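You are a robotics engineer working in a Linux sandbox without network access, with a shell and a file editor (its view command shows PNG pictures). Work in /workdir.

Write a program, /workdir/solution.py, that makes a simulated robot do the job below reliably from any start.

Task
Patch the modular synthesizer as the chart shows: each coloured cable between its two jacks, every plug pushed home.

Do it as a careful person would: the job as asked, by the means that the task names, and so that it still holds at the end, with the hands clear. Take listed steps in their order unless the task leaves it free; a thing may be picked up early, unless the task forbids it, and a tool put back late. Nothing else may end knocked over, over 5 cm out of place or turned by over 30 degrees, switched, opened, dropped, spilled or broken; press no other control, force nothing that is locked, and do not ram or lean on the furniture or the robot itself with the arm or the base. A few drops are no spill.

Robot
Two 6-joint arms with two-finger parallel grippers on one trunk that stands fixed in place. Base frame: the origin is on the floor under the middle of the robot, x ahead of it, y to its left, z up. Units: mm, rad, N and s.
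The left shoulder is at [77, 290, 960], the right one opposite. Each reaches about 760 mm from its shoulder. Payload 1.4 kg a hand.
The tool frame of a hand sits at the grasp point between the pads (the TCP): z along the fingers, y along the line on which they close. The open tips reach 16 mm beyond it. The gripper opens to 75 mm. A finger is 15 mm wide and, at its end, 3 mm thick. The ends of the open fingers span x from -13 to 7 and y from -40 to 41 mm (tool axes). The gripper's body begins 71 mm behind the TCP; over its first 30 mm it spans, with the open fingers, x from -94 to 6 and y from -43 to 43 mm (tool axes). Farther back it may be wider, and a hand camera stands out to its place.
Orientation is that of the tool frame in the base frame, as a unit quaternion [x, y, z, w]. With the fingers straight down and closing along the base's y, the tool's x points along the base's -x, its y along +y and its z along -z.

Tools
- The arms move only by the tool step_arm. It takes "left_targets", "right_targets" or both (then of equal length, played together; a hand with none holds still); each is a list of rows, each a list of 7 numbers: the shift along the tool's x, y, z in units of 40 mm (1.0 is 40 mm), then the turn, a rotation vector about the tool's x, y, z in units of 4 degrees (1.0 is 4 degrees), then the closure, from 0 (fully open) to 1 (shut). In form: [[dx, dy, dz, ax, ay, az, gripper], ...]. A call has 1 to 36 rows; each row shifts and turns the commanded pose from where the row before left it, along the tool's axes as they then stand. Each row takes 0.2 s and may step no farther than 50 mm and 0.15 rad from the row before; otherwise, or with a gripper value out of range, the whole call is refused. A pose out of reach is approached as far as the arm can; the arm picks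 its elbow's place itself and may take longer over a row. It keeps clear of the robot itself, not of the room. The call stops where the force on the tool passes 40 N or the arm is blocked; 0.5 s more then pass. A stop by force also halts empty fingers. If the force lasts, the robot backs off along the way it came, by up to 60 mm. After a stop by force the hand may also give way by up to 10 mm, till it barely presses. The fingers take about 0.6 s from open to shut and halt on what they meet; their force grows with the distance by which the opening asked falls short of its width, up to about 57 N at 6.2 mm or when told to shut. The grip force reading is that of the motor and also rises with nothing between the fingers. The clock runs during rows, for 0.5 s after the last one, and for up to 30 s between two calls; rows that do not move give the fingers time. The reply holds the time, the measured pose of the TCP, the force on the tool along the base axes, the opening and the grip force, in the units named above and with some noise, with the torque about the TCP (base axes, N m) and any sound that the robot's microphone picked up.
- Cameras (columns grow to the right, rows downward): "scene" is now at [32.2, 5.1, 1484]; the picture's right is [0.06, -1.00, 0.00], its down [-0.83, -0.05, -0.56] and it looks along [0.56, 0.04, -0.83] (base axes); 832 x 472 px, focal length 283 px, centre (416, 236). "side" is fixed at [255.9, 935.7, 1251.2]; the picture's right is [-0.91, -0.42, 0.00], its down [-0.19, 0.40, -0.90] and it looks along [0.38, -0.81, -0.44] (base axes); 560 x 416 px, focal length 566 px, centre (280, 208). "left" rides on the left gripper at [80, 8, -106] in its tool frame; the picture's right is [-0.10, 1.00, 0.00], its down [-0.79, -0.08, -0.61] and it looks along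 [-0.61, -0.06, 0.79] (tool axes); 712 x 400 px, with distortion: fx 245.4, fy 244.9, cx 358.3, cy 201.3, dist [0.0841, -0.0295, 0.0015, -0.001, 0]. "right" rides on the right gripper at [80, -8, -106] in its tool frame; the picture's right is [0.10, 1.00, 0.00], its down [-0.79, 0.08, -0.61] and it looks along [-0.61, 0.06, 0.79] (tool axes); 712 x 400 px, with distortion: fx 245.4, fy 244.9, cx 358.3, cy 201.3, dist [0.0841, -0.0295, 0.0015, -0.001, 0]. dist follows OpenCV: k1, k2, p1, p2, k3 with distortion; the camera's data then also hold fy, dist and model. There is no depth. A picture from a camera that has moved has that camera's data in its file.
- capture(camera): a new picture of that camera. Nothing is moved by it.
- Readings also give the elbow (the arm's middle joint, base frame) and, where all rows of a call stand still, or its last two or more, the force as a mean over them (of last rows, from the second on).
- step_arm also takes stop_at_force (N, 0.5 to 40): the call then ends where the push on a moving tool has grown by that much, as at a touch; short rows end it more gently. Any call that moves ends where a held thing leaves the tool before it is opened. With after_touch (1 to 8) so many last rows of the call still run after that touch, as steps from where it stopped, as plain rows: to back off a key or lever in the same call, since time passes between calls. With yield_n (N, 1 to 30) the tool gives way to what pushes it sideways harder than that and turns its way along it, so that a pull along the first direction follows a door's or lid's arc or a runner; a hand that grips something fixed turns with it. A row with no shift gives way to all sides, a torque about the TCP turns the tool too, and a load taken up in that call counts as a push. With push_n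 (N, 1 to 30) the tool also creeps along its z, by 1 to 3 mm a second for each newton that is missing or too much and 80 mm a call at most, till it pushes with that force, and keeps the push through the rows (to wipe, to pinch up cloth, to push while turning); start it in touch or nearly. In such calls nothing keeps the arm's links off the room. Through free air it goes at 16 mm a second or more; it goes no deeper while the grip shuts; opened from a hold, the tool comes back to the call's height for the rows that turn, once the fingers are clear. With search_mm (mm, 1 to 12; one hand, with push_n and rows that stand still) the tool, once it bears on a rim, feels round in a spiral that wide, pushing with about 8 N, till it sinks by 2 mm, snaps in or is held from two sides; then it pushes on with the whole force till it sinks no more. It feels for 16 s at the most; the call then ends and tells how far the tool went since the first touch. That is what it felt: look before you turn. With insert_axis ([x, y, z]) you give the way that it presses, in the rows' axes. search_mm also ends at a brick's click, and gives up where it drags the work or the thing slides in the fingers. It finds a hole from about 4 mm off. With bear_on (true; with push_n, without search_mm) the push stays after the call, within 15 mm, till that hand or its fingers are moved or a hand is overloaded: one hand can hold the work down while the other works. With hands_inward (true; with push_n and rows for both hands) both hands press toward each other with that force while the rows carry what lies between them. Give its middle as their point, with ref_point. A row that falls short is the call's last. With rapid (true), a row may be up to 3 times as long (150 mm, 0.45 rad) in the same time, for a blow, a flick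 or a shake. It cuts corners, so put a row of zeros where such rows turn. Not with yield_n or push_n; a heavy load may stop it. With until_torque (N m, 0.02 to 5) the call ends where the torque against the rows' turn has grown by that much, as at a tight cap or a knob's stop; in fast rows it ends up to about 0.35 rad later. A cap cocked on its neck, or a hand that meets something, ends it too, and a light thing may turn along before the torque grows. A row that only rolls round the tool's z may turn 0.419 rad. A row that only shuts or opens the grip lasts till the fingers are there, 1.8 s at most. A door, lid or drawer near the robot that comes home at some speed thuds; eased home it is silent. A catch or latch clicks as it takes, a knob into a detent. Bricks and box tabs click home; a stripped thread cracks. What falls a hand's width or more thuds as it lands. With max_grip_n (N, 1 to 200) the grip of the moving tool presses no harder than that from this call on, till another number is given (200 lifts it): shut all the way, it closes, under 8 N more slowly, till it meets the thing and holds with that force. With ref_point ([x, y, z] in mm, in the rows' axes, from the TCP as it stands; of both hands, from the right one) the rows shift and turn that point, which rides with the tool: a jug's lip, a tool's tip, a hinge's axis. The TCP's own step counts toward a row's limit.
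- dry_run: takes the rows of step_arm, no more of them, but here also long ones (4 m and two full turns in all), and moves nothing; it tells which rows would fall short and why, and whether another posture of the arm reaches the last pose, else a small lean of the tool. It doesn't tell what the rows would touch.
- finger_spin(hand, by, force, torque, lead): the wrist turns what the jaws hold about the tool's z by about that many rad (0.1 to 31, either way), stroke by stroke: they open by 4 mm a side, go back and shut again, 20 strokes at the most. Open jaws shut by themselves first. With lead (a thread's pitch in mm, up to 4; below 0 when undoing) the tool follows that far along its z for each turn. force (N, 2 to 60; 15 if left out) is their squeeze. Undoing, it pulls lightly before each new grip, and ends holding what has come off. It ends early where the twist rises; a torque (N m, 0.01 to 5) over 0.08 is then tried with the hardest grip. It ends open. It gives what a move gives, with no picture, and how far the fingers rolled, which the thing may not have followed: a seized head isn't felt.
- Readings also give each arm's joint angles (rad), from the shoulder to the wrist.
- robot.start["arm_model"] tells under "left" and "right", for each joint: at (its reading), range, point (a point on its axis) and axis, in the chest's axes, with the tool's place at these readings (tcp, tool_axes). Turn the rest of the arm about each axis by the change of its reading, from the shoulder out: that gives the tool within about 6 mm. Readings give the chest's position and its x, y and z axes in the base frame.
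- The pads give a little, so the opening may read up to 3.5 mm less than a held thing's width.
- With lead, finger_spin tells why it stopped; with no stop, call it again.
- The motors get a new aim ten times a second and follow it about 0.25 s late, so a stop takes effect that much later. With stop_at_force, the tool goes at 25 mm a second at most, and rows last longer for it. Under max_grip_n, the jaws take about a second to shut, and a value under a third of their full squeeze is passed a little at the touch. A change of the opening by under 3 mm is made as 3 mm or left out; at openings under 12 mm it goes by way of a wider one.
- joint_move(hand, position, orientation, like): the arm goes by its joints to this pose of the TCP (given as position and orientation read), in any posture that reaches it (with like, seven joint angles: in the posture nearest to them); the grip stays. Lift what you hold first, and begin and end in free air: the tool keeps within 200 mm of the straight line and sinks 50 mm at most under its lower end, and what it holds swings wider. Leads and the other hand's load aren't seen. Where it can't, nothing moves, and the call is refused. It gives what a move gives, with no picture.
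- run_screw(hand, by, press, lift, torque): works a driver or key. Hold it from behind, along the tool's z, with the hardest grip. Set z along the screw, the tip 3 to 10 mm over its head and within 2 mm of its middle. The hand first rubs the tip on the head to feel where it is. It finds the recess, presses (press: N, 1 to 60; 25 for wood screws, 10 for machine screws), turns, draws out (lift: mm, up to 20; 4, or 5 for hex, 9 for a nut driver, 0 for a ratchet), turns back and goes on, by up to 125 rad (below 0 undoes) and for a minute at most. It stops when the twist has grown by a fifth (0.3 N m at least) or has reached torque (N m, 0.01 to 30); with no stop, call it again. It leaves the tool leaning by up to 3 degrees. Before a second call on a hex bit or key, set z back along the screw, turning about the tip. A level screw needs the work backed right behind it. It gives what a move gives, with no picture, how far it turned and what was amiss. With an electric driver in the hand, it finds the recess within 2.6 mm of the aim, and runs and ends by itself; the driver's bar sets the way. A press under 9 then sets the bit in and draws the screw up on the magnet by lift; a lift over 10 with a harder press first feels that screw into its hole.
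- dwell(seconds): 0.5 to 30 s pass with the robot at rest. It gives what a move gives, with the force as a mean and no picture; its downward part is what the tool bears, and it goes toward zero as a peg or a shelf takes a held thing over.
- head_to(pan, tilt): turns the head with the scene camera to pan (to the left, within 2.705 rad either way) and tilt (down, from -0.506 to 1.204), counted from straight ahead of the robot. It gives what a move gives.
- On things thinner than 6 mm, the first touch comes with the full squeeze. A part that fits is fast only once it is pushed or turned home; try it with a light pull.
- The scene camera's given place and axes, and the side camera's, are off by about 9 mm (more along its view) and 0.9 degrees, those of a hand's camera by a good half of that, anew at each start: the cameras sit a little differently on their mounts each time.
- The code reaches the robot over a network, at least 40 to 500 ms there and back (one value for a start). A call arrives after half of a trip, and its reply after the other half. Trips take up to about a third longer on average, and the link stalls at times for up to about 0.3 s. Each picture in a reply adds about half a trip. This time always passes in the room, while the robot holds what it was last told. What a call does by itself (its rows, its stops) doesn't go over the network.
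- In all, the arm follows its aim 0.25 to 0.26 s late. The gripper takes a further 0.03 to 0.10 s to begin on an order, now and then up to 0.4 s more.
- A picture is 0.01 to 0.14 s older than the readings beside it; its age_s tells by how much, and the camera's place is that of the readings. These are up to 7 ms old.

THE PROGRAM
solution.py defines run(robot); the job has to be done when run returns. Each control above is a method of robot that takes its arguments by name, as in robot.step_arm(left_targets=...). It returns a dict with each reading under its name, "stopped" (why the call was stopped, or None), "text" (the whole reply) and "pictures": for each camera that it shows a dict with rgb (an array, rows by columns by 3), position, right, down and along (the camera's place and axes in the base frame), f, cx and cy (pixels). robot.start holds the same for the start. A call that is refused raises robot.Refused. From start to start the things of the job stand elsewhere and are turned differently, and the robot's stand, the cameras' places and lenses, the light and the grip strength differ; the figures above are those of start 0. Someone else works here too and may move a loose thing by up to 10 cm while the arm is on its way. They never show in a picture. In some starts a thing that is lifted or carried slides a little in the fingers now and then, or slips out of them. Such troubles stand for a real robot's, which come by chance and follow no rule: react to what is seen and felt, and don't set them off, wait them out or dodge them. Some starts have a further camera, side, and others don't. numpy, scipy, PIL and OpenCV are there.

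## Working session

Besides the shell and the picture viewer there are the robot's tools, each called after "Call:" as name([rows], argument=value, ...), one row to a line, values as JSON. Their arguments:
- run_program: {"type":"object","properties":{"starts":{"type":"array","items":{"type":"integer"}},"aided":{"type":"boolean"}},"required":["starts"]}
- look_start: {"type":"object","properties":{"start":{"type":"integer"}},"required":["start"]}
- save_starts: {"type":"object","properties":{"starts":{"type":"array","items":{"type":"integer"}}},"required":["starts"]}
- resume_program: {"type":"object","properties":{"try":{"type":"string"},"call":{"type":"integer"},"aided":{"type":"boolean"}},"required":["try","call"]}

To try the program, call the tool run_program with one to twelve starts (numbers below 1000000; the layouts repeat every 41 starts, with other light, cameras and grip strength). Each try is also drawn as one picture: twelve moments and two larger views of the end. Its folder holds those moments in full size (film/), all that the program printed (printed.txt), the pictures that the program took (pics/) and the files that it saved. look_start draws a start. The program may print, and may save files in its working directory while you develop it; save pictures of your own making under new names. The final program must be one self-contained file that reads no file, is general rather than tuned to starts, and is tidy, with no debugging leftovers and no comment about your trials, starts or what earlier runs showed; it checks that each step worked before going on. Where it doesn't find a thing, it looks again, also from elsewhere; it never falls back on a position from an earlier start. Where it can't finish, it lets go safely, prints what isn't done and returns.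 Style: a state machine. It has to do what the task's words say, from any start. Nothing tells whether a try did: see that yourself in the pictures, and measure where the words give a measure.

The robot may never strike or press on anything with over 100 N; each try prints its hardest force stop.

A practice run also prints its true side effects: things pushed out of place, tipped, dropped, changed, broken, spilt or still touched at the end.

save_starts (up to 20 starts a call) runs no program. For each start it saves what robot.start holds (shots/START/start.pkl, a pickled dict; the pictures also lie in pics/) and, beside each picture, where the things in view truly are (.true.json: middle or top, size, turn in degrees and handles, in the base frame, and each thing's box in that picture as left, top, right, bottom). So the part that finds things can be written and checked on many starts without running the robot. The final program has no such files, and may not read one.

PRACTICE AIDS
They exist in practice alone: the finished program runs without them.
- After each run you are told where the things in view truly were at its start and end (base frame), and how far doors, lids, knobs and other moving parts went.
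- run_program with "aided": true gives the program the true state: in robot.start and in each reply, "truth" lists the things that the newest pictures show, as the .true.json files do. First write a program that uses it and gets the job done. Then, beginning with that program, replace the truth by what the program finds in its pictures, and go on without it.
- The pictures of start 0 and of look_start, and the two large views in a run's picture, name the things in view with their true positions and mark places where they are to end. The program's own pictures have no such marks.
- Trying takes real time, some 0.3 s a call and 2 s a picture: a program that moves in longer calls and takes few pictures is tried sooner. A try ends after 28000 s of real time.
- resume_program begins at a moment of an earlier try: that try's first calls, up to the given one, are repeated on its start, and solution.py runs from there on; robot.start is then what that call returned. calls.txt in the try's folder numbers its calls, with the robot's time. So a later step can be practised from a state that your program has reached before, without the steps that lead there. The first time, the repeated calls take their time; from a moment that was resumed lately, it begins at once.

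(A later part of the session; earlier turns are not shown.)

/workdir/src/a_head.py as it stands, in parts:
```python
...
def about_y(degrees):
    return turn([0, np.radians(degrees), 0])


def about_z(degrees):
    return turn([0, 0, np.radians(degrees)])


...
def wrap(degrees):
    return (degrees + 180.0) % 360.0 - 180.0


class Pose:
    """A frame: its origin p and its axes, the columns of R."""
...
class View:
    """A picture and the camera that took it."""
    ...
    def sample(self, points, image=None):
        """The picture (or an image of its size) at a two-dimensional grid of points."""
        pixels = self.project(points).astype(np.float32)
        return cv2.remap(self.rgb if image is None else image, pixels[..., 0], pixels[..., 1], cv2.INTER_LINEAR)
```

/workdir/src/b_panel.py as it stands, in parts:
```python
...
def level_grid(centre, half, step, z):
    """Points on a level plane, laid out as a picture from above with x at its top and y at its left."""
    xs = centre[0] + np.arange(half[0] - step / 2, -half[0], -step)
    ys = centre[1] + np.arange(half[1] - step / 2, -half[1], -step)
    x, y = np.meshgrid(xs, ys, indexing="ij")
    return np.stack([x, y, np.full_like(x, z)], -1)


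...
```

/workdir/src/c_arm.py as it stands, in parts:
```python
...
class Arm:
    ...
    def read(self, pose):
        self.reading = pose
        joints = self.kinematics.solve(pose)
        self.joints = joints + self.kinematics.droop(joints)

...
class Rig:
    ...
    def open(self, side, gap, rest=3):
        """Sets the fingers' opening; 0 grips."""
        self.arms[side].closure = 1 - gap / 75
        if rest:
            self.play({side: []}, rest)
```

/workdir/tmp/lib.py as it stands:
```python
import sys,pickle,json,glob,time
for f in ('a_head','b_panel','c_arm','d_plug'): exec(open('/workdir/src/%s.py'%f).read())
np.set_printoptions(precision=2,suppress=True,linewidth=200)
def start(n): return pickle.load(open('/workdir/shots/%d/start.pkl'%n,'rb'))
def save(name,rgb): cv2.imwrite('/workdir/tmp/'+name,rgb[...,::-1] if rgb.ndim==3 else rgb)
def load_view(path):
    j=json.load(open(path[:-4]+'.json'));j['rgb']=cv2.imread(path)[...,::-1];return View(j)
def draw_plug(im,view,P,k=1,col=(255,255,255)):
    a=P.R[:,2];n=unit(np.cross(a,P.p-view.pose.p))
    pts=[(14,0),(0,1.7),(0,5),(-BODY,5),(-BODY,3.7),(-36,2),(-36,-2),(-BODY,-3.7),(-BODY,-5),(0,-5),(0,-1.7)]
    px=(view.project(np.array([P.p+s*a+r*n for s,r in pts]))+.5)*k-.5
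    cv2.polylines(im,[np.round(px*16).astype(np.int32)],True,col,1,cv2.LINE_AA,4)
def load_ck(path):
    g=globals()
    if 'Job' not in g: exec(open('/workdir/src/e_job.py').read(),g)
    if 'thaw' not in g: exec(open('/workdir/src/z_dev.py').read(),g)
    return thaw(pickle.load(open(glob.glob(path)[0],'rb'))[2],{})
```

```bash
cd /workdir && cat src/e_job.py
```

```text
# ---------------------------------------------------------------- the job

TABLE_Z, BOARD_Z = 740.0, 749.0
PARKED = {"left": Pose([250, 450, 1000], hand_axes(30, 0)), "right": Pose([265, -450, 976], hand_axes(0, 0))}
# The hand's outermost points in the tool frame: fingertips, camera, gripper body and wrist.
HULL = np.array([[0, 0, 16], [104, 0, -100], [104, 0, -130], [75, 0, -100], [-94, 50, -64], [-94, -50, -64],
                 [10, 50, -64], [10, -50, -64], [-44, 0, -200]], float)
# The left hand's hold on a plug's body, and where it looks from on its way there, in the plug's frame.
HOLD = grasp(25, -17, 8)
QUARTER_TURN = Pose(R=about_z(90))
LOOKOUTS = (Pose([50, -80, -90]) @ HOLD, Pose([35, 0, -12]) @ HOLD)
WITHDRAWN = Pose([10, 0, -50])
# The fingers' opening on a pin and on a body.
PIN_GAPS, BODY_GAPS = (0.8, 3.6), (7.0, 10.5)
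# The farthest that a cable's two plugs are taken apart, seen from above.
SPAN = 270.0


class Setback(Exception):
    """A step did not work; the job goes on from what is then in the hands."""


class Job:
    def __init__(self, robot):
        self.robot = robot
        self.rig = Rig(robot)
        self.known = self.rig.known
        self.chart = {"green": ("ENVELOPE GATE", "STEPS CLOCK"), "yellow": ("OSCILLATOR PITCH", "STEPS PITCH"),
                      "red": ("FILTER INPUT", "OSCILLATOR RAMP"), "purple": ("VOLUME LEVEL", "ENVELOPE OUTPUT"),
                      "blue": ("VOLUME INPUT", "FILTER OUTPUT")}
        self.plugged = set()
        self.colour = None
        self.grips = {"left": None, "right": None}
        self.loose = []
        self.last_seen = np.array([400.0, 0.0, 754.0])

    def work(self, state, hook):
        while state:
            hook(self, state)
            try:
                state = getattr(self, state)()
            except Setback as setback:
                log("SETBACK", state, setback); snap("side", "scene", "left", "right")
                return

    # ------------------------------------------------------------ helpers

    def open_jacks(self):
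        return [jack for jack in self.chart[self.colour] if jack not in self.plugged]

    def jack_place(self, jack):
        return self.known.panel()(JACKS[jack])

    def plug_in(self, side):
        return self.rig.pose(side) @ self.grips[side]

    def headroom(self, pose, floor):
        """How far the hand keeps above a level, off the robot's own platform and in front of the chart."""
        points = pose(HULL)
        x, _, z = points.T
        behind = self.known.panel().inv()(points)[:, 0]
        return min((z - floor).min(), np.maximum(x - 175, z - 895).min(), (110 + 0.3 * (z - 800) - behind).min())

    def can_take(self, side, pose, floor, spare=0.05):
        return self.rig.spare(side, pose) > spare and self.headroom(pose, floor) > 0

    def check_grips(self):
        for side, grip in self.grips.items():
            if grip and self.rig.arms[side].gap < 0.5:
                self.grips[side] = None
                raise Setback(f"the plug slipped out of the {side} hand")

    def move(self, goals, **options):
        reply = self.rig.move(goals, **options)
        self.check_grips()
        if reply["stopped"]:
            raise Setback("a hand was stopped on its way")

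    def travel(self, side, goal, floor, rest=2):
        """Moves a hand to a pose, by way of a higher one if it would dip under a level on the way."""
        route = self.rig.route(side, goal)
        if min(self.headroom(route(u), floor) for u in np.linspace(0.2, 0.8, 7)) < 0:
            self.move({side: route(0.5).shifted([0, 0, 50])})
        self.move({side: goal}, rest=rest)

    def press(self, side, depth, step, force):
        """Lowers a hand until it meets this force. Returns the reply."""
        aim = self.rig.arms[side].aim
        return self.rig.play({side: [aim.shifted(-UP * d) for d in np.arange(step, depth + step, step)]}, stop_at_force=force)

    # ------------------------------------------------------------ getting to know the scene

    def survey(self):
        self.rig.open("left", 0, 0)
        self.rig.open("right", 0, 0)
        self.move(PARKED)
        view = View(self.robot.capture(camera="scene")["pictures"]["scene"])
        panel, score = search_panel(view, Pose([500, 270, PANEL_Z]), np.arange(-60, 61, 2))
        log(panel.p, heading(panel.R[:, 0]), score)
        self.known.place_panel(panel)
        return "calibrate"

    def viewpoints(self, side, count):
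        """Hand poses that show the panel from postures as unlike as possible, the best view of it first."""
        random, panel, mount = np.random.default_rng(0), self.known.panel(), self.known.mount(side)
        poses, joints, overview = [], [], []
        for trial in range(6000):
            R = hand_axes(*random.uniform([-100, -15, -50], [100, 85, 50]))
            sight = unit(R @ mount.R @ [random.uniform(-0.5, 0.5), random.uniform(-0.5, -0.15), 1])
            target = panel([-15, random.uniform(-110, 70), 0])
            pose = Pose(target - sight * random.uniform(160, 280 + trial / 20) - R @ mount.p, R)
            if sight[2] < -0.42 and self.headroom(pose, 860) > 0 and self.rig.spare(side, pose) > 0.12:
                local = (pose @ mount).inv()(panel(LANDMARKS))
                x, y = local[:, 0] / local[:, 2], local[:, 1] / local[:, 2]
                seen = np.sum((local[:, 2] > 0) & (np.abs(x) < 1.2) & (y > -0.7) & (y < 0.9 * np.abs(x) - 0.2) & (y < 0.3))
                if seen >= 12:
                    poses.append(pose)
                    joints.append(self.known.joints(side, pose) * [1.5, 1.5, 1.5, 1, 1, 0.8])
                    overview.append(seen - 10 * sight[2])
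            if len(poses) >= 150:
                break
        joints, chosen = np.array(joints), [int(np.argmax(overview))]
        while len(chosen) < min(count, len(poses)):
            chosen.append(int(np.argmax(np.linalg.norm(joints[:, None] - joints[chosen], axis=2).min(axis=1))))
        for i in range(1, len(chosen)):
            chosen[i:] = sorted(chosen[i:], key=lambda j: norm(joints[j] - joints[chosen[i - 1]]))
        return [poses[i] for i in chosen]

    def calibrate(self):
        for side, count in (("left", 9), ("right", 7)):
            for pose in self.viewpoints(side, count):
                self.travel(side, pose, 840, rest=1)
                found = self.known.sight_panel(self.rig.look(side))
                log(side, pose.p, found)
            self.travel(side, PARKED[side] if side == "left" else Pose([350, -100, 950], hand_axes(0, 0)), 840, 0)
        self.known.revise()
        log(self.known.panel().p, heading(self.known.panel().R[:, 0]))
        return "decide"

    def decide(self):
        if self.colour is None or not self.open_jacks():
            waiting = [colour for colour, jacks in self.chart.items() if not self.plugged.issuperset(jacks)]
            if not waiting:
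                return "finish"
            self.colour, self.loose = waiting[0], []
        if self.grips["right"] and not self.grips["left"]:
            return "present"
        if sum(grip is not None for grip in self.grips.values()) < len(self.open_jacks()):
            return "pick" if self.loose else "find"
        return "carry"

    # ------------------------------------------------------------ picking up

    def look_down(self, side, spot, height):
        """A view of a spot from above, with the hand's camera about `height` over it."""
        mount = self.known.mount(side)
        swivel = heading(spot - self.rig.arms[side].kinematics.points[0])
        for yaw, lean in [(0, -10), (0, 0), *((swivel / 2, lean) for lean in (0, 15)), *((swivel, lean) for lean in (0, 15, 30, 45))]:
            R = hand_axes(yaw, lean)
            sight = R @ mount.R @ [0, -0.5, 1]
            pose = Pose(spot + sight * height / sight[2] - R @ mount.p, R)
            if self.can_take(side, pose, 790):
                self.travel(side, pose, 800, rest=1)
                return self.rig.look(side)
        return None

    def find(self):
        self.rig.open("right", 18, 0)
        view = self.look_down("right", self.last_seen + [0, -40, 0], 250)
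        found = lying_plugs(view, self.colour, BOARD_Z + 5, self.last_seen, 250)
        log([(p.p, round(s, 2)) for p, s in found])
        self.loose = sorted([plug for plug, score in found[:2] if score > 0.65], key=lambda plug: -plug.p[1])
        note("find", view, plugs=self.loose)
        if not self.loose:
            raise Setback(f"no {self.colour} plug in sight")
        return "pick"

    def pin_grasp(self, plug):
        for tilt in (25, 20, 30, 15, 35, 10):
            pose = plug @ grasp(90 + tilt, 10.5, 11.5)
            if all(self.can_take("right", pose.shifted(UP * lift), TABLE_Z) for lift in (0, 25)):
                return grasp(90 + tilt, 10.5, 11.5)
        raise Setback("the plug is out of the right hand's reach")

    def pick(self):
        rig, arm = self.rig, self.rig.arms["right"]
        plug = self.loose.pop(0)
        rig.open("right", 18, 0)
        view = self.look_down("right", plug.p, 170)
        found = [fit for fit, score in lying_plugs(view, self.colour, plug.p[2], plug.p, 70) if score > 0.6]
        if not found:
            raise Setback("the plug is no longer where it was")
        plug = min(found, key=lambda fit: norm(fit.p - plug.p))
        note("pick", view, plug=plug); compare(self.colour, plug)
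        self.last_seen = plug.p
        grip = self.pin_grasp(plug)
        goal = plug @ grip
        self.move({"right": goal.shifted(UP * 16)}, rest=1)
        log(rig.settle("right", goal.shifted(UP * 10), 1.2))
        self.press("right", 27, 3, 6)
        log("touch", plug.R.T @ (rig.pose("right").p - goal.p), rig.pose("right")([6, 0, 16]))
        rig.open("right", 0, 4)
        log("gap", arm.gap, plug.R.T @ (rig.pose("right").p - goal.p))
        if not PIN_GAPS[0] < arm.gap < PIN_GAPS[1]:
            raise Setback("the fingers did not get the pin")
        held = rig.pose("right").inv() @ plug
        self.grips["right"] = plug_frame(held.p * [1, 0, 1], held.R[:, 2] * [1, 0, 1], [0, 1, 0])
        self.move({"right": rig.pose("right").shifted([10, 0, 70])})
        return "decide"

    # ------------------------------------------------------------ handing over

    def station(self, places, floor):
        """The right hand's pose at the first of these places where the left hand can take the plug from it."""
        held = self.grips["right"]
        for place in places:
            options = []
            for yaw, lean in ((75, 60), (75, 75), (60, 45), (75, 45), (90, 75), (90, 60), (60, 60)):
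                R = hand_axes(yaw, lean)
                pose = Pose(place - R @ held.p, R)
                poses = [("right", pose), ("right", pose @ WITHDRAWN)]
                poses += [("left", pose @ held @ QUARTER_TURN @ hold) for hold in (HOLD, *LOOKOUTS)]
                if all(self.can_take(side, each, floor, 0.25) for side, each in poses):
                    return pose
        raise Setback("no place where both hands can meet")

    def station_by_panel(self):
        """A station within the cable's reach of both its jacks, clear of the left hand at work on them."""
        first, second = (self.jack_place(jack) for jack in self.chart[self.colour])
        places = level_grid(first, (300, 300), 20, 920).reshape(-1, 3)
        apart = np.linalg.norm((places[:, None] - [first, second])[..., :2], axis=2)
        wanted = self.jack_place(self.chart[self.colour][0]) + [-20, -170, 130]
        places = places[(apart[:, 0] < SPAN) & (places[:, 1] < first[1] - 120)]
        return self.station(sorted(places, key=lambda place: norm(place - wanted)), 850)

    def present(self):
        if len(self.open_jacks()) == 2:
            other = self.loose[0].p if self.loose else self.last_seen
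            wanted = other + [70, 100, 95]
            places = level_grid(wanted, (100, 100), 20, wanted[2]).reshape(-1, 3)
            pose = self.station([wanted, *sorted(places, key=lambda place: norm(place - wanted))], 800)
        else:
            pose = self.station_by_panel()
        log("station", pose.p, pose.R[:, 2])
        self.rig.open("left", 40, 0)
        self.move({"right": pose, "left": pose @ self.grips["right"] @ QUARTER_TURN @ LOOKOUTS[0]}, rest=2)
        return "take"

    def take(self):
        rig = self.rig
        views = [rig.look("left")]
        guess = self.plug_in("right") @ QUARTER_TURN
        plug, score = fit_plug(views, self.colour, guess, [2, 4, 4, 8, 2])
        note("take", views[0], plug=plug, guess=guess); log(score, (guess.inv() @ plug).p)
        self.move({"left": plug @ LOOKOUTS[1]}, rest=2)
        views.append(rig.look("left"))
        plug, score = fit_plug(views, self.colour, plug, [4, 2, 3, 4, 2])
        note("take", views[1], plug=plug, guess=guess); log(score, (guess.inv() @ plug).p, np.degrees(turn_vector((guess.inv() @ plug).R))); compare(self.colour, plug)
        if score < 0.5:
            raise Setback("the plug is not seen in the right hand")
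        held = rig.pose("right").inv() @ plug
        rig.open("left", 22, 0)
        self.move({"left": plug @ HOLD}, pace=10, rest=1)
        log(rig.settle("left", plug @ HOLD, 1.2), "R moved", (rig.pose("right") @ held).p - plug.p)
        carried = rig.pose("left").inv() @ rig.pose("right") @ held
        rig.open("left", 0, 4)
        log("gaps", rig.arms["left"].gap, rig.arms["right"].gap, (rig.pose("left").inv() @ rig.pose("right") @ held).p - carried.p)
        if not BODY_GAPS[0] < rig.arms["left"].gap < BODY_GAPS[1]:
            raise Setback("the left hand did not get the plug")
        self.grips = {"left": plug_frame(carried.p * [1, 0, 1], carried.R[:, 2] * [1, 0, 1], [0, 1, 0]), "right": None}
        rig.open("right", 18, 2)
        self.move({"right": rig.pose("right") @ WITHDRAWN})
        return "decide"

    # ------------------------------------------------------------ plugging in

    def over(self, height, offset=(0, 0)):
        """The left hand's pose with the pin's tip at this height over the jack."""
        panel = self.known.panel()
        place = panel(JACKS[self.open_jacks()[0]] + [*offset, PIN + height])
        return Pose(place, hand_axes(heading(panel.R[:, 0]), 0)) @ self.grips["left"].inv()

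    def carry(self):
        goals = {"left": self.over(130)}
        if self.grips["right"]:
            goals["right"] = self.station_by_panel()
            self.move({"left": self.rig.pose("left").shifted([0, 30, 80]), "right": self.rig.pose("right").shifted(UP * 80)})
        else:
            goals["right"] = self.rig.pose("right").shifted([0, -60, 0])
        self.move(goals)
        snap("side")
        self.misses = []
        return "aim"

    def aim(self):
        """Measures the panel and the plug's front end in one picture, from over a bare spot beside the jack."""
        rig, jack = self.rig, JACKS[self.open_jacks()[0]]
        crowd = sum(np.sign(JACKS[other][1] - jack[1]) for other in self.plugged if norm(JACKS[other] - jack) < 40)
        self.move({"left": self.over(18, (0, -6 if crowd > 0 else 6))}, pace=25, rest=2)
        view = rig.look("left")
        found = self.known.sight_panel(view)
        if not found:
            raise Setback("the panel is not where it was")
        view, guess = rig.placed(view), self.plug_in("left")
        plug, score = fit_plug([view], self.colour, guess, [0.1, 2, 4, 0.1, 0.1], whole=False)
        note("aim", view, plug=plug, guess=guess, points=self.known.panel()(LANDMARKS))
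        log(found, score, (guess.inv() @ plug).p); compare(self.colour, plug)
        if score > 0.3:
            self.grips["left"] = rig.pose("left").inv() @ plug
        rig.settle("left", self.over(15, (0, -6 if crowd > 0 else 6)), 2.0, 2)
        return "touch"

    def tip(self, known=None):
        """Where the pin's tip is from the jack, in the panel's axes."""
        known = known or self.known
        plug = known.panel().inv() @ known.hand("left", self.rig.arms["left"].joints) @ self.grips["left"]
        return plug([0, 0, PIN]) - JACKS[self.open_jacks()[0]]

    def look_in_touch(self):
        """A view while the pin bears on the panel, and the calibration as it is under that load."""
        view, loaded = self.rig.look("left"), copy.copy(self.known)
        found = loaded.sight_panel(view)
        log("found", found, "moved", self.tip(loaded) - self.tip())
        return view.at(loaded.camera("left", view.joints)), loaded

    def touch(self):
        """Sets the pin's tip on the panel. That tells how far it is along the camera's line of sight to it."""
        for force in (6, 8):
            self.press("left", 40, 2.5, force)
            if self.tip()[2] < 4:
                break
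        self.check_grips()
        view, loaded = self.look_in_touch()
        hand = loaded.hand("left", view.joints)
        tip = (hand @ self.grips["left"])([0, 0, PIN])
        spot = view.on_level(view.project(tip), PANEL_Z)
        note("touch", view, guess=hand @ self.grips["left"], points=[spot])
        self.grips["left"] = self.grips["left"].shifted(hand.R.T @ (spot - tip))
        log("TOUCH", spot - tip, self.tip(loaded)); compare(self.colour, hand @ self.grips["left"])
        return "probe"

    def likeliest_offset(self):
        """Where to put the tip next, from the jack, seeing that it did not go in at the earlier places."""
        grid = level_grid((0, 0), (8.25, 8.25), 0.5, 0)[..., :2]
        belief = (1 + np.sum((grid / [3.2, 1.6]) ** 2, axis=2)) ** -2.5
        for miss in self.misses:
            belief *= 1 - 0.9 * np.exp(-(np.sum((grid - miss) ** 2, axis=2) / 4) ** 2)
        return grid.reshape(-1, 2)[np.argmax(cv2.GaussianBlur(belief, (0, 0), 2.0))]

    def probe(self):
        """Tries the pin at the likeliest place with a light push."""
        rig, offset = self.rig, self.likeliest_offset()
        self.move({"left": rig.pose("left").shifted(UP * (6 - self.tip()[2]))}, pace=10)
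        self.move({"left": self.over(5, offset)}, pace=10)
        e = rig.settle("left", self.over(3.5, offset), 0.9, 5)
        before = self.tip()
        self.press("left", 28, 2, 7)
        self.check_grips()
        log("aimed", offset, "at", before, "pressed", self.tip(), rig.arms["left"].force)
        if self.tip()[2] < -2.5:
            view, loaded = self.look_in_touch(); log("HIT", self.tip(loaded))
            return "seat"
        view, loaded = self.look_in_touch()
        self.misses.append(self.tip(loaded)[:2])
        note("miss", view, guess=loaded.hand("left", view.joints) @ self.grips["left"])
        log("MISS", self.tip(loaded)); compare(self.colour, loaded.hand("left", view.joints) @ self.grips["left"])
        if len(self.misses) > 15:
            raise Setback("the pin does not find the jack")
        if len(self.misses) % 6:
            return "probe"
        self.move({"left": rig.pose("left").shifted(UP * 12)}, pace=10)
        return "aim"

    def seat(self):
        for force in (17, 25):
            reply = self.press("left", 30, 1.5, force)
            log("seat", self.tip(), self.rig.arms["left"].force); compare(self.colour, self.plug_in("left"))
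            if "snap" in reply["text"] or self.tip()[2] < -12.5:
                return "release"
        raise Setback("the plug does not go home")

    def release(self):
        rig, jack = self.rig, self.open_jacks()[0]
        panel = self.known.panel()
        self.grips["left"] = None
        rig.open("left", 18, 2)
        self.move({"left": rig.pose("left").shifted(panel.R @ [-25, 0, 70])}, pace=20, rest=1)
        view = rig.look("left")
        self.known.sight_panel(view)
        view = rig.placed(view)
        guess = Pose(self.jack_place(jack), hand_axes(heading(panel.R[:, 0]), 0))
        plug, score = fit_plug([view], self.colour, guess, [0.1, 1, 4, 3, 0.1])
        note("seated", view, plug=plug); log("seated", score, (guess.inv() @ plug).p); compare(self.colour, guess); snap("side")
        self.plugged.add(jack)
        self.move({"left": rig.pose("left").shifted(UP * 60)})
        return "decide"

    def finish(self):
        self.move(PARKED)
        snap("side", "scene")
        return None
```

```bash
cd /workdir && cat tmp/pr.sh tmp/show.py; tmp/pr.sh 21 | cut -c1-220 | head -230
```

```text
#!/bin/bash
# pr.sh RUN [grep pattern]: printed.txt without the routine stop messages
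grep -v "the force on the tool changed by as much as was asked; the commanded pose now lies on the row's line, as far along as the tool got\"\]$" /workdir/runs/$(printf %03d $1)_*/printed.txt | sed "s/, \"stopped in row.*//" | grep -E "${2:-.}" | cut -c1-${W:-200}
exec(open('/workdir/tmp/lib.py').read())
import os
# show.py run first last [cols scale]: pictures of calls first..last with the noted plugs drawn in
run=glob.glob('/workdir/runs/%03d_*'%int(sys.argv[1]))[0];a,b=int(sys.argv[2]),int(sys.argv[3])
cols=int(sys.argv[4]) if len(sys.argv)>4 else 3;k=float(sys.argv[5]) if len(sys.argv)>5 else .8
only=sys.argv[6].split(',') if len(sys.argv)>6 and sys.argv[6]!='-' else None
crop=[int(x) for x in sys.argv[7].split(',')] if len(sys.argv)>7 else None
def thaw(o,memo):
    if isinstance(o,tuple) and o and isinstance(o[0],str):
        if o[0]=='@ref': return memo[o[1]]
        if o[0]=='@obj': memo[o[1]]=Pose(o[3]['p'],o[3]['R']);return memo[o[1]]
    if isinstance(o,dict): return {k:thaw(v,memo) for k,v in o.items()}
    if isinstance(o,list): return [thaw(v,memo) for v in o]
    return o
ims=[]
for f in sorted(glob.glob(run+'/p_*.png'),key=lambda f:int(os.path.basename(f).split('_')[1])):
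    n=int(os.path.basename(f).split('_')[1])
    if not a<=n<=b: continue
    notes=[thaw(pickle.load(open(g,'rb')),{}) for g in glob.glob(run+'/v_%03d_*.pk'%n)]
    if only and not any(o in f or any(o==d['tag'] for d in notes) for o in only): continue
    v=load_view(f);im=cv2.resize(v.rgb,None,fx=k,fy=k,interpolation=cv2.INTER_CUBIC if k>1 else cv2.INTER_AREA);tag=''
    if os.environ.get('G'): im=(255*(im/255.)**float(os.environ['G'])).astype(np.uint8)
    for d in notes:
        w=v.at(Pose(*d['pose']));tag+=' '+d['tag']
        if os.environ.get('N'): continue
        for key,col in (('guess',(255,0,255)),('plug',(255,255,255)),('plugs',(255,255,255))):
            P=d.get(key)
            for p in (P if isinstance(P,list) else [P] if P else []): draw_plug(im,w,p,k,col)
        for p in np.reshape(d.get('points',[]),(-1,3)):
            cv2.circle(im,tuple(int(x) for x in np.clip((w.project(p)+.5)*k-.5,-999,9999)*16),32,(0,255,255),1,cv2.LINE_AA,4)
    if crop and v.width==712: im=im[int(crop[1]*k):int(crop[3]*k),int(crop[0]*k):int(crop[2]*k)].copy()
    cv2.putText(im,os.path.basename(f)[2:-4]+tag,(4,14),0,0.45,(255,255,0),1);ims.append(im)
h=max(i.shape[0] for i in ims);w=max(i.shape[1] for i in ims);M=np.zeros((-(-len(ims)//cols)*h,cols*w,3),np.uint8)
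for j,i in enumerate(ims): M[j//cols*h:j//cols*h+i.shape[0],j%cols*w:j%cols*w+i.shape[1]]=i
save('a.png',M);print(len(ims),M.shape)
[71 t0 w0] ===== aim
[73 t149 w3] 20 1.0 [-0.01 -1.28 -3.56]
[73 t149 w3]    truth-est [ 1.69 -1.97 -1.72] in plug frame [-1.79 -1.87  1.74] tilt 2 est 1
[75 t152 w5] ===== touch
[77 t154 w7] found 19 moved [0.17 0.04 0.14]
[77 t154 w7] TOUCH [ 1.63 -0.22 -1.25] [2.28 5.78 0.  ]
[77 t154 w7]    truth-est [-0.08 -1.54  0.  ] in plug frame [ 0.01 -1.54  0.01] tilt 2 est 1
[77 t154 w7] ===== probe
[84 t164 w12] aimed [0. 0.] at [-0.2   0.12  3.01] pressed [ 0.15 -0.3  -8.61] [-2.3 -0.5 -0.2]
[85 t164 w13] found 18 moved [ 0.23 -0.05 -0.02]
[85 t164 w13] HIT [ 0.17 -0.14 -8.47]
[85 t164 w13] ===== seat
[86 t168 w15] seat [ -0.16  -0.29 -14.02] [-3.8 -0.1  4.1]
[86 t168 w15]    truth-est [ 0.63 -1.54  0.03] in plug frame [-0.7  -1.51 -0.02] tilt 2 est 1
[86 t168 w15] ===== release
[89 t171 w17] seated 0.9987533688545227 [ 0.    0.03 -0.73]
[89 t171 w17]    truth-est [-0.26 -1.53  0.  ] in plug frame [ 0.2  -1.54  0.  ] tilt 1 est 0
[91 t174 w18] ===== decide
[91 t174 w18] ===== present
[91 t174 w18] station [401.27  41.89 923.48] [ 0.22  0.84 -0.5 ]
[92 t178 w20] ===== take
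[93 t178 w20] 0.9931352734565735 [ 0.01 -3.83  2.69]
[95 t181 w22] 0.9958508014678955 [ 0.06 -3.95  2.67] [ 2.11 -0.18  0.01]
[95 t181 w22]    truth-est [ 0.91  1.03 -0.61] in plug frame [-0.6   1.18 -0.73] tilt 58 est 58
[97 t184 w24] 0.9887639072053743 R moved [ 0.27  0.35 -0.58]
[98 t186 w25] gaps 8.7 2.0 [ 0.56 -2.13 -0.26]
[100 t189 w27] ===== decide
[100 t189 w27] ===== carry
[102 t192 w31] ===== aim
[104 t196 w34] 12 1.0 [ 0.   -1.   -1.16]
[104 t196 w34]    truth-est [ 0.42 -1.97  0.41] in plug frame [-0.48 -1.96 -0.39] tilt 2 est 1
[105 t198 w35] ===== touch
[107 t200 w39] found 10 moved [-0.05  0.48 -0.04]
[107 t200 w39] TOUCH [-0.21  0.03  0.17] [-0.44  5.82 -0.  ]
[107 t200 w39]    truth-est [ 0.07 -1.4   0.  ] in plug frame [-0.11 -1.39  0.01] tilt 2 est 1
[107 t200 w39] ===== probe
[111 t206 w44] aimed [0. 0.] at [ 0.31 -0.29  4.16] pressed [ 1.27 -0.14 -0.34] [-3.3 -1.   0.6]
[112 t206 w45] found 11 moved [-0.44  1.4  -0.06]
[112 t206 w45] MISS [ 0.78  1.09 -0.22]
[112 t206 w45]    truth-est [ 0.97 -1.61  0.22] in plug frame [-1.03 -1.57 -0.22] tilt 2 est 1
[112 t206 w45] ===== probe
[120 t217 w54] aimed [-1.  -0.5] at [-2.48 -0.67  2.55] pressed [ 0.07 -0.9  -6.45] [-1.7 -0.8 -3.1]
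[121 t217 w54] found 12 moved [-0.43  0.87 -0.42]
[121 t217 w54] HIT [-0.7   0.25 -6.92]
[121 t217 w54] ===== seat
[122 t221 w58] seat [ -0.59  -0.84 -13.93] [-1.4 -1.1  4.7]
[122 t221 w58]    truth-est [ 0.48 -0.68 -0.07] in plug frame [-0.5  -0.66  0.07] tilt 2 est 1
[122 t221 w58] ===== release
[125 t224 w60] seated 0.9994180798530579 [-0.    0.07 -0.11]
[125 t224 w60]    truth-est [ 0.18 -1.23  0.  ] in plug frame [-0.23 -1.22  0.  ] tilt 1 est 0
[127 t228 w61] ===== decide
[127 t228 w61] ===== find
[129 t232 w63] [(array([351.52, -94.89, 754.  ]), 1.0), (array([354.17, -58.23, 754.  ]), 1.0), (array([443.93, -98.02, 754.  ]), 0.41)]
[129 t232 w63] ===== pick
[131 t235 w65]    truth-est [ 1.07 -1.63 -0.  ] in plug frame [-0.   -1.55 -1.18] tilt 90 est 90
[134 t241 w66] 0.6116721234184838
[135 t243 w67] touch [ 3.37  0.22 -1.17] [342.21 -57.46 750.76]
[136 t245 w67] gap 2.0 [ 3.42 -1.5  -1.86]
[137 t247 w68] ===== decide
[137 t247 w68] ===== present
[137 t247 w68] station [416.61 -13.2  852.73] [ 0.22  0.84 -0.5 ]
[138 t251 w71] ===== take
[139 t251 w72] 0.9919779896736145 [-0.29 -3.12  1.57]
[141 t254 w74] 0.9958065152168274 [-0.09 -3.09  1.62] [-0.07 -0.17  0.  ]
[141 t254 w74]    truth-est [ 0.55  1.45 -1.35] in plug frame [-0.13  1.98 -0.55] tilt 57 est 57
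[146 t261 w79] 0.8938172064290422 R moved [ 0.71  0.13 -0.33]
[147 t263 w80] gaps 8.7 2.0 [ 0.69 -0.57 -0.87]
[149 t266 w83] ===== decide
[149 t266 w83] ===== pick
[151 t270 w89]    truth-est [ 0.29 -2.8   0.  ] in plug frame [ 0.   -2.6   1.09] tilt 90 est 90
[156 t278 w95] 0.2678373208443653
[157 t280 w97] touch [ 3.99 -0.41 -0.29] [369.03 -89.54 751.36]
[158 t282 w99] gap 2.0 [ 3.75 -0.57 -0.32]
[159 t284 w100] ===== decide
[159 t284 w100] ===== carry
[162 t289 w105] ===== aim
[164 t292 w108] 18 0.7366220355033875 [ 0.   -1.44 -0.73]
[164 t292 w108]    truth-est [-1.16 -1.3   1.26] in plug frame [ 1.12 -1.35 -1.24] tilt 1 est 1
[165 t294 w109] ===== touch
[167 t296 w111] found 15 moved [0.46 0.39 0.06]
[167 t296 w111] TOUCH [-1.49  0.18  1.17] [-3.98  8.11  0.  ]
[167 t296 w111]    truth-est [ 0.39 -1.69  0.  ] in plug frame [-0.44 -1.68  0.  ] tilt 1 est 0
[167 t296 w111] ===== probe
[171 t302 w115] aimed [0. 0.] at [-0.34 -0.39  3.9 ] pressed [ 0.28 -0.41 -0.88] [-2.8 -1.2 -1.4]
[172 t302 w116] found 16 moved [ 0.03  0.73 -0.09]
[172 t302 w116] MISS [ 0.07  0.53 -1.12]
[172 t302 w116]    truth-est [ 0.55 -1.01  0.12] in plug frame [-0.59 -0.98 -0.12] tilt 1 est 1
[172 t302 w116] ===== probe
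[176 t309 w120] aimed [-2.  0.] at [-2.34 -0.06  4.27] pressed [ 0.17 -0.41 -6.49] [-0.6 -0.5 -3.2]
[177 t309 w121] found 16 moved [ 0.08  0.23 -0.46]
[177 t309 w121] HIT [-0.25 -0.01 -6.98]
[177 t309 w121] ===== seat
[178 t313 w123] seat [ -0.51   0.03 -13.87] [-3.6 -2.   3.1]
[178 t313 w123]    truth-est [ 0.37 -1.57 -0.13] in plug frame [-0.44 -1.55  0.14] tilt 1 est 0
[178 t313 w123] ===== release
[181 t317 w126] seated 0.9772861003875732 [-0.    0.29 -0.47]
[181 t317 w126]    truth-est [-0.02 -1.36  0.  ] in plug frame [-0.03 -1.36  0.  ] tilt 1 est 0
[183 t320 w127] ===== decide
[183 t320 w127] ===== present
[183 t320 w127] station [411.02 171.9  922.79] [ 0.    0.87 -0.5 ]
[184 t323 w128] ===== take
[185 t323 w129] 0.9879641532897949 [ 0.84 -2.43  3.98]
[187 t326 w130] 0.9832289814949036 [-0.02 -2.43  5.13] [ 1.05  0.33 -0.  ]
[187 t326 w130]    truth-est [-0.28  1.56  0.42] in plug frame [ 0.32  0.51 -1.52] tilt 56 est 56
[189 t330 w132] 0.679087570314637 R moved [ 0. -0. -0.]
[190 t331 w134] gaps 8.5 2.0 [ 0.36 -1.27  0.17]
[192 t334 w137] ===== decide
[192 t334 w137] ===== carry
[194 t338 w140] ===== aim
[196 t341 w144] 13 0.5765435099601746 [ 0.   -1.29 -0.3 ]
[196 t341 w144]    truth-est [-1.39 -0.91  1.67] in plug frame [ 1.37 -0.96 -1.66] tilt 1 est 1
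[197 t343 w145] ===== touch
[199 t345 w149] found 11 moved [ 0.01  0.55 -0.1 ]
[199 t345 w149] TOUCH [-1.31  0.15  1.05] [-1.64  5.87  0.  ]
[199 t345 w149]    truth-est [-0.23 -1.4   0.  ] in plug frame [ 0.2  -1.41  0.01] tilt 1 est 0
[199 t345 w149] ===== probe
[204 t352 w154] aimed [0. 0.] at [ 0.42 -0.68  3.17] pressed [ 0.98  0.16 -1.51] [-1.6 -1.  -0.4]
[205 t352 w155] found 10 moved [-0.13  0.02 -0.21]
[205 t352 w155] MISS [ 0.42  0.1  -1.8 ]
[205 t352 w155]    truth-est [-0.05 -1.59 -0.2 ] in plug frame [-0.02 -1.58  0.21] tilt 1 est 1
[205 t352 w155] ===== probe
[210 t360 w160] aimed [-2.  0.] at [-2.38 -0.31  3.44] pressed [-2.28  0.9  -0.24] [-2.1 -0.6  0. ]
[211 t360 w161] found 10 moved [ 0.32 -0.24 -0.05]
[211 t360 w161] MISS [-2.11  0.7  -0.43]
[211 t360 w161]    truth-est [-0.47 -1.18  0.43] in plug frame [ 0.43 -1.2  -0.42] tilt 1 est 0
[211 t360 w161] ===== probe
[218 t368 w167] aimed [2.5 0. ] at [ 2.28 -0.1   3.63] pressed [ 2.99 -0.24 -0.25] [-0.7  0.   4. ]
[219 t368 w168] found 11 moved [-0.12  0.99 -0.04]
[219 t368 w168] MISS [ 2.52  0.97 -0.18]
[219 t368 w168]    truth-est [-0.18 -1.27  0.18] in plug frame [ 0.12 -1.27 -0.18] tilt 1 est 0
[219 t368 w168] ===== probe
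[223 t375 w172] aimed [-1. -1.] at [-1.74 -1.15  3.24] pressed [-2.04 -1.25 -0.05] [-1.7 -1.   0.1]
[224 t375 w173] found 10 moved [ 0.02  0.57 -0.1 ]
[224 t375 w173] MISS [-2.16 -0.56 -0.25]
[224 t375 w173]    truth-est [-0.52 -0.95  0.25] in plug frame [ 0.48 -0.97 -0.25] tilt 1 est 0
[224 t375 w173] ===== probe
[228 t381 w178] aimed [ 1.5 -1. ] at [ 1.13 -1.68  4.24] pressed [ 1.37 -1.97 -1.44] [-3.3 -0.6  1.4]
[229 t381 w179] found 10 moved [-0.47  1.2  -0.01]
[229 t381 w179] MISS [ 0.83 -0.6  -1.19]
[229 t381 w179]    truth-est [ 0.37 -0.88  0.19] in plug frame [-0.41 -0.86 -0.19] tilt 1 est 1
[229 t381 w179] ===== probe
[234 t388 w183] aimed [ 3.5 -1. ] at [ 3.47 -1.48  4.23] pressed [ 3.29 -1.38 -0.05] [-3.3 -0.7  1. ]
[235 t388 w184] found 11 moved [-0.17  0.91 -0.1 ]
[235 t388 w184] MISS [ 3.02 -0.59 -0.12]
[235 t388 w184]    truth-est [ 0.25 -0.75  0.12] in plug frame [-0.29 -0.73 -0.12] tilt 1 est 1
[236 t390 w186] ===== aim
[238 t391 w188] 11 0.665507435798645 [ 0.   -0.04 -0.  ]
[238 t391 w188]    truth-est [ 0.23 -1.98 -0.64] in plug frame [-0.29 -1.97  0.64] tilt 1 est 0
[238 t391 w188] ===== touch
[240 t395 w191] found 11 moved [ 0.19  0.15 -0.02]
[240 t395 w191] TOUCH [-0.33  0.04  0.27] [-2.21  4.72  0.  ]
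[240 t395 w191]    truth-est [ 0.18 -1.26  0.  ] in plug frame [-0.22 -1.25  0.  ] tilt 1 est 1
[240 t395 w191] ===== probe
[248 t405 w198] aimed [-4.5  0. ] at [-5.65 -0.14  3.23] pressed [-3.97  0.26 -0.25] [0.5 0.6 5.3]
[249 t405 w199] found 11 moved [0.67 0.15 0.15]
[249 t405 w199] MISS [-3.63  0.55  0.13]
[249 t405 w199]    truth-est [-0.1  -1.11 -0.13] in plug frame [ 0.05 -1.11  0.13] tilt 1 est 1
[249 t405 w199] ===== probe
[253 t411 w203] aimed [0. 2.] at [-0.56  2.07  3.44] pressed [ 0.31  1.83 -0.13] [-2.7 -0.9  2.7]
[254 t411 w204] found 10 moved [0.58 0.2  0.21]
[254 t411 w204] MISS [ 0.38  2.3  -0.17]
[254 t411 w204]    truth-est [-0.27 -0.78  0.17] in plug frame [ 0.24 -0.79 -0.16] tilt 1 est 1
[254 t411 w204] ===== probe
[262 t421 w211] aimed [-0.5 -2. ] at [-2.24 -1.85  3.08] pressed [-0.28 -0.68 -6.68] [-0.6 -0.8 -2.4]
[263 t421 w212] found 10 moved [ 0.09  0.47 -0.29]
[263 t421 w212] HIT [-0.35 -0.19 -6.93]
[263 t421 w212] ===== seat
[264 t426 w215] seat [ -0.52  -0.85 -14.24] [-1.6 -0.4  5.9]
[264 t426 w215]    truth-est [ 0.97 -0.49  0.24] in plug frame [-0.99 -0.44 -0.24] tilt 1 est 0
[264 t426 w215] ===== release
[267 t429 w217] seated 0.9267527461051941 [ 0.    0.26 -0.14]
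[267 t429 w217]    truth-est [-0.51 -1.31  0.  ] in plug frame [ 0.46 -1.33  0.  ] tilt 0 est 0
[269 t432 w218] ===== decide
[269 t432 w218] ===== find
[271 t437 w220] [(array([ 350.49, -130.48,  754.  ]), 1.0), (array([ 347.6, -166.9,  754. ]), 1.0), (array([386.05, 103.92, 754.  ]), 0.61)]
[271 t437 w220] ===== pick
[273 t440 w222]    truth-est [ 0.38 -1.3   0.  ] in plug frame [ 0.   -1.27 -0.47] tilt 90 est 90
[277 t447 w223] 0.4228341060097292
[278 t449 w224] touch [ 4.03 -1.27  0.73] [ 334.93 -129.22  751.42]
[279 t451 w224] gap 2.0 [ 3.81 -1.52  0.31]
[280 t452 w225] ===== decide
[280 t452 w225] ===== present
[280 t452 w225] station [412.17 -87.14 851.85] [ 0.22  0.84 -0.5 ]
[281 t457 w228] ===== take
[282 t457 w229] 0.978465735912323 [-0.34 -3.23  1.61]
[284 t460 w231] 0.9869197010993958 [ 0.19 -3.18  1.81] [-0.01 -0.36 -0.  ]
[284 t460 w231]    truth-est [ 1.46  0.29 -2.25] in plug frame [-1.33  2.25  0.66] tilt 57 est 57
[285 t462 w232] 1.0263203351057382 R moved [0.61 0.13 0.41]
[286 t464 w233] gaps 8.5 2.0 [-0.05 -1.48 -0.48]
[288 t467 w235] ===== decide
[288 t467 w235] ===== pick
[290 t472 w239]    truth-est [-0.15 -2.13 -0.  ] in plug frame [-0.   -1.74  1.23] tilt 90 est 90
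[295 t480 w244] 0.8860492355047286
[296 t481 w245] touch [ 4.01 -0.22  0.38] [ 365.32 -158.3   751.38]
[297 t483 w246] gap 8.5 [ 3.97 -1.22 -0.17]
[297 t483 w246] SETBACK pick the fingers did not get the pin
```

```bash
cd /workdir && python3 tmp/show.py 21 290 302 2 0.9 && ls runs/021_start3 | grep -E "29[0-9]|30[0-9]" && tail -30 runs/021_start3/printed.txt | cut -c1-250
```

```text
5 (1275, 1498, 3)
p_290_right.json
p_290_right.png
p_298_side.json
p_298_side.png
p_299_scene.json
p_299_scene.png
p_300_left.json
p_300_left.png
p_301_right.json
p_301_right.png
v_290_pick.pk
[264 t426 w215]    truth-est [ 0.97 -0.49  0.24] in plug frame [-0.99 -0.44 -0.24] tilt 1 est 0
[264 t426 w215] ===== release
[267 t429 w217] seated 0.9267527461051941 [ 0.    0.26 -0.14]
[267 t429 w217]    truth-est [-0.51 -1.31  0.  ] in plug frame [ 0.46 -1.33  0.  ] tilt 0 est 0
[269 t432 w218] ===== decide
[269 t432 w218] ===== find
[271 t437 w220] [(array([ 350.49, -130.48,  754.  ]), 1.0), (array([ 347.6, -166.9,  754. ]), 1.0), (array([386.05, 103.92, 754.  ]), 0.61)]
[271 t437 w220] ===== pick
[273 t440 w222]    truth-est [ 0.38 -1.3   0.  ] in plug frame [ 0.   -1.27 -0.47] tilt 90 est 90
[277 t447 w223] 0.4228341060097292
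   #278 step_arm {'stop_at_force': 6} ["stopped in row 5 (right hand): the force on the tool changed by as much as was asked; the commanded pose now lies on the row's line, as far along as the tool got"]
[278 t449 w224] touch [ 4.03 -1.27  0.73] [ 334.93 -129.22  751.42]
[279 t451 w224] gap 2.0 [ 3.81 -1.52  0.31]
[280 t452 w225] ===== decide
[280 t452 w225] ===== present
[280 t452 w225] station [412.17 -87.14 851.85] [ 0.22  0.84 -0.5 ]
[281 t457 w228] ===== take
[282 t457 w229] 0.978465735912323 [-0.34 -3.23  1.61]
[284 t460 w231] 0.9869197010993958 [ 0.19 -3.18  1.81] [-0.01 -0.36 -0.  ]
[284 t460 w231]    truth-est [ 1.46  0.29 -2.25] in plug frame [-1.33  2.25  0.66] tilt 57 est 57
[285 t462 w232] 1.0263203351057382 R moved [0.61 0.13 0.41]
[286 t464 w233] gaps 8.5 2.0 [-0.05 -1.48 -0.48]
[288 t467 w235] ===== decide
[288 t467 w235] ===== pick
[290 t472 w239]    truth-est [-0.15 -2.13 -0.  ] in plug frame [-0.   -1.74  1.23] tilt 90 est 90
[295 t480 w244] 0.8860492355047286
   #296 step_arm {'stop_at_force': 6} ["stopped in row 4 (right hand): the force on the tool changed by as much as was asked; the commanded pose now lies on the row's line, as far along as the tool got"]
[296 t481 w245] touch [ 4.01 -0.22  0.38] [ 365.32 -158.3   751.38]
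[297 t483 w246] gap 8.5 [ 3.97 -1.22 -0.17]
[297 t483 w246] SETBACK pick the fingers did not get the pin
```

View /workdir/tmp/a.png

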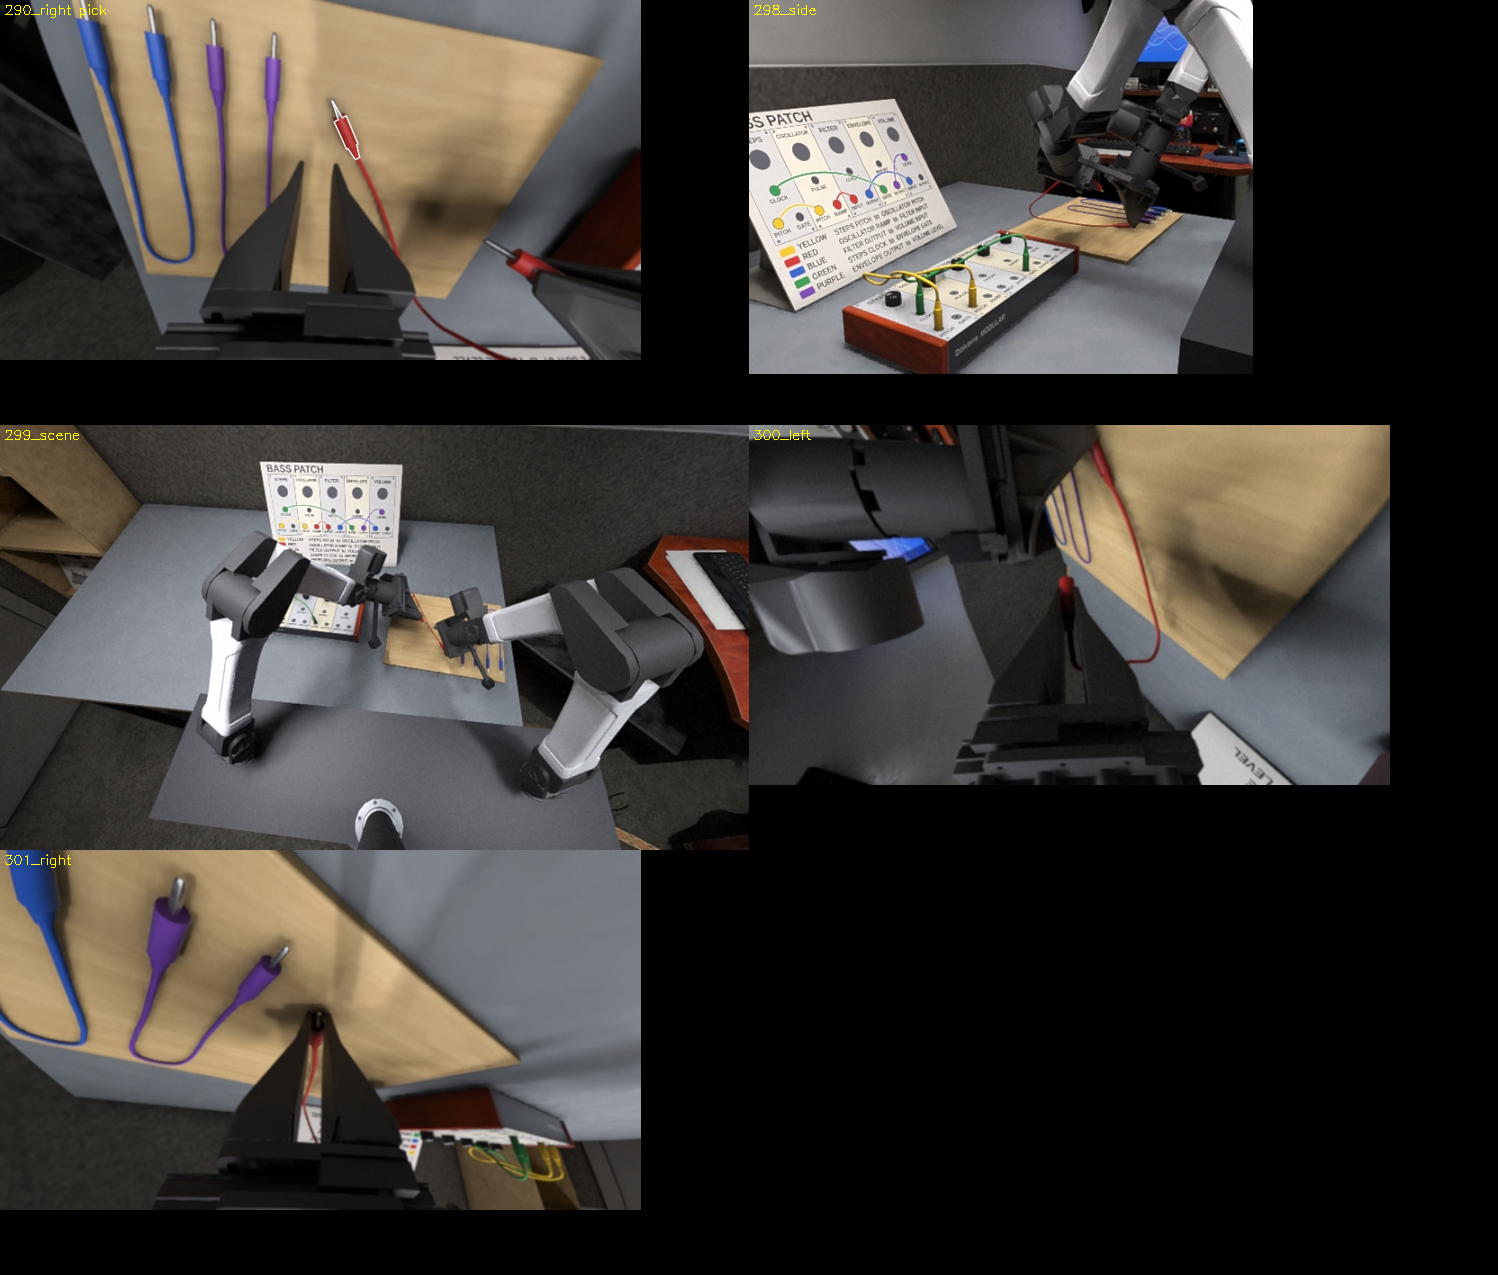

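```bash
cd /workdir && cat tmp/lib.py; ls runs; ls runs/*/p_00[0-9]_scene.png; ls shots/0 shots/0/pics
```

```text
import sys,pickle,json,glob,time
for f in ('a_head','b_panel','c_arm','d_plug'): exec(open('/workdir/src/%s.py'%f).read())
np.set_printoptions(precision=2,suppress=True,linewidth=200)
def start(n): return pickle.load(open('/workdir/shots/%d/start.pkl'%n,'rb'))
def save(name,rgb): cv2.imwrite('/workdir/tmp/'+name,rgb[...,::-1] if rgb.ndim==3 else rgb)
def load_view(path):
    j=json.load(open(path[:-4]+'.json'));j['rgb']=cv2.imread(path)[...,::-1];return View(j)
def draw_plug(im,view,P,k=1,col=(255,255,255)):
    a=P.R[:,2];n=unit(np.cross(a,P.p-view.pose.p))
    pts=[(14,0),(0,1.7),(0,5),(-BODY,5),(-BODY,3.7),(-36,2),(-36,-2),(-BODY,-3.7),(-BODY,-5),(0,-5),(0,-1.7)]
    px=(view.project(np.array([P.p+s*a+r*n for s,r in pts]))+.5)*k-.5
    cv2.polylines(im,[np.round(px*16).astype(np.int32)],True,col,1,cv2.LINE_AA,4)
def load_ck(path):
    g=globals()
    if 'Job' not in g: exec(open('/workdir/src/e_job.py').read(),g)
    if 'thaw' not in g: exec(open('/workdir/src/z_dev.py').read(),g)
    return thaw(pickle.load(open(glob.glob(path)[0],'rb'))[2],{})
003_start4
004_start0
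005_start20
006_start20
007_start20
008_start20
009_start20
010_start20
011_start20
012_start20
012_start3
013_start3
014_start3
015_start3
016_start3
017_start3
018_start3
019_start3
020_start3
021_start3
runs/014_start3/p_002_scene.png
runs/015_start3/p_002_scene.png
runs/020_start3/p_002_scene.png
shots/0:
pics
start.pkl

shots/0/pics:
000_left.json
000_left.png
000_left.true.json
000_right.json
000_right.png
000_right.true.json
000_scene.json
000_scene.png
000_scene.true.json
000_side.json
000_side.png
000_side.true.json
```

```bash
cd /workdir && cat > tmp/c1.py <<'E'
exec(open('/workdir/tmp/lib.py').read())
ims=[]
for n in range(0,40,2):
    s=start(n);v=View(s['pictures']['scene'])
    T=json.load(open('shots/%d/pics/000_scene.true.json'%n))
    T=T if isinstance(T,list) else T.get('things',T)
    t=[t for t in T if 'synth' in t['name']][0]
    c=np.array(t['centre'] if 'centre' in t else t['top']);P=Pose([c[0],c[1],788],about_z(wrap(2*t['yaw'])/2 if abs(wrap(2*t['yaw'])/2)<45 else wrap(2*(t['yaw']+90))/2))
    F=P@Pose([160,0,-48],about_y(-65))
    g=level_grid((180,0),(220,300),2,0.)
    im=v.sample(F(g));cv2.putText(im,str(n),(2,14),0,.5,(255,255,0));ims.append(im)
M=np.vstack([np.hstack(ims[i:i+5]) for i in range(0,20,5)]);save('a.png',M);print(t)
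E
python3 tmp/c1.py
```

```text
Traceback (most recent call last):
  File "/workdir/tmp/c1.py", line 8, in <module>
    c=np.array(t['centre'] if 'centre' in t else t['top']);P=Pose([c[0],c[1],788],about_z(wrap(2*t['yaw'])/2 if abs(wrap(2*t['yaw'])/2)<45 else wrap(2*(t['yaw']+90))/2))
                                                                                                                           ~^^^^^^^
KeyError: 'yaw'
```

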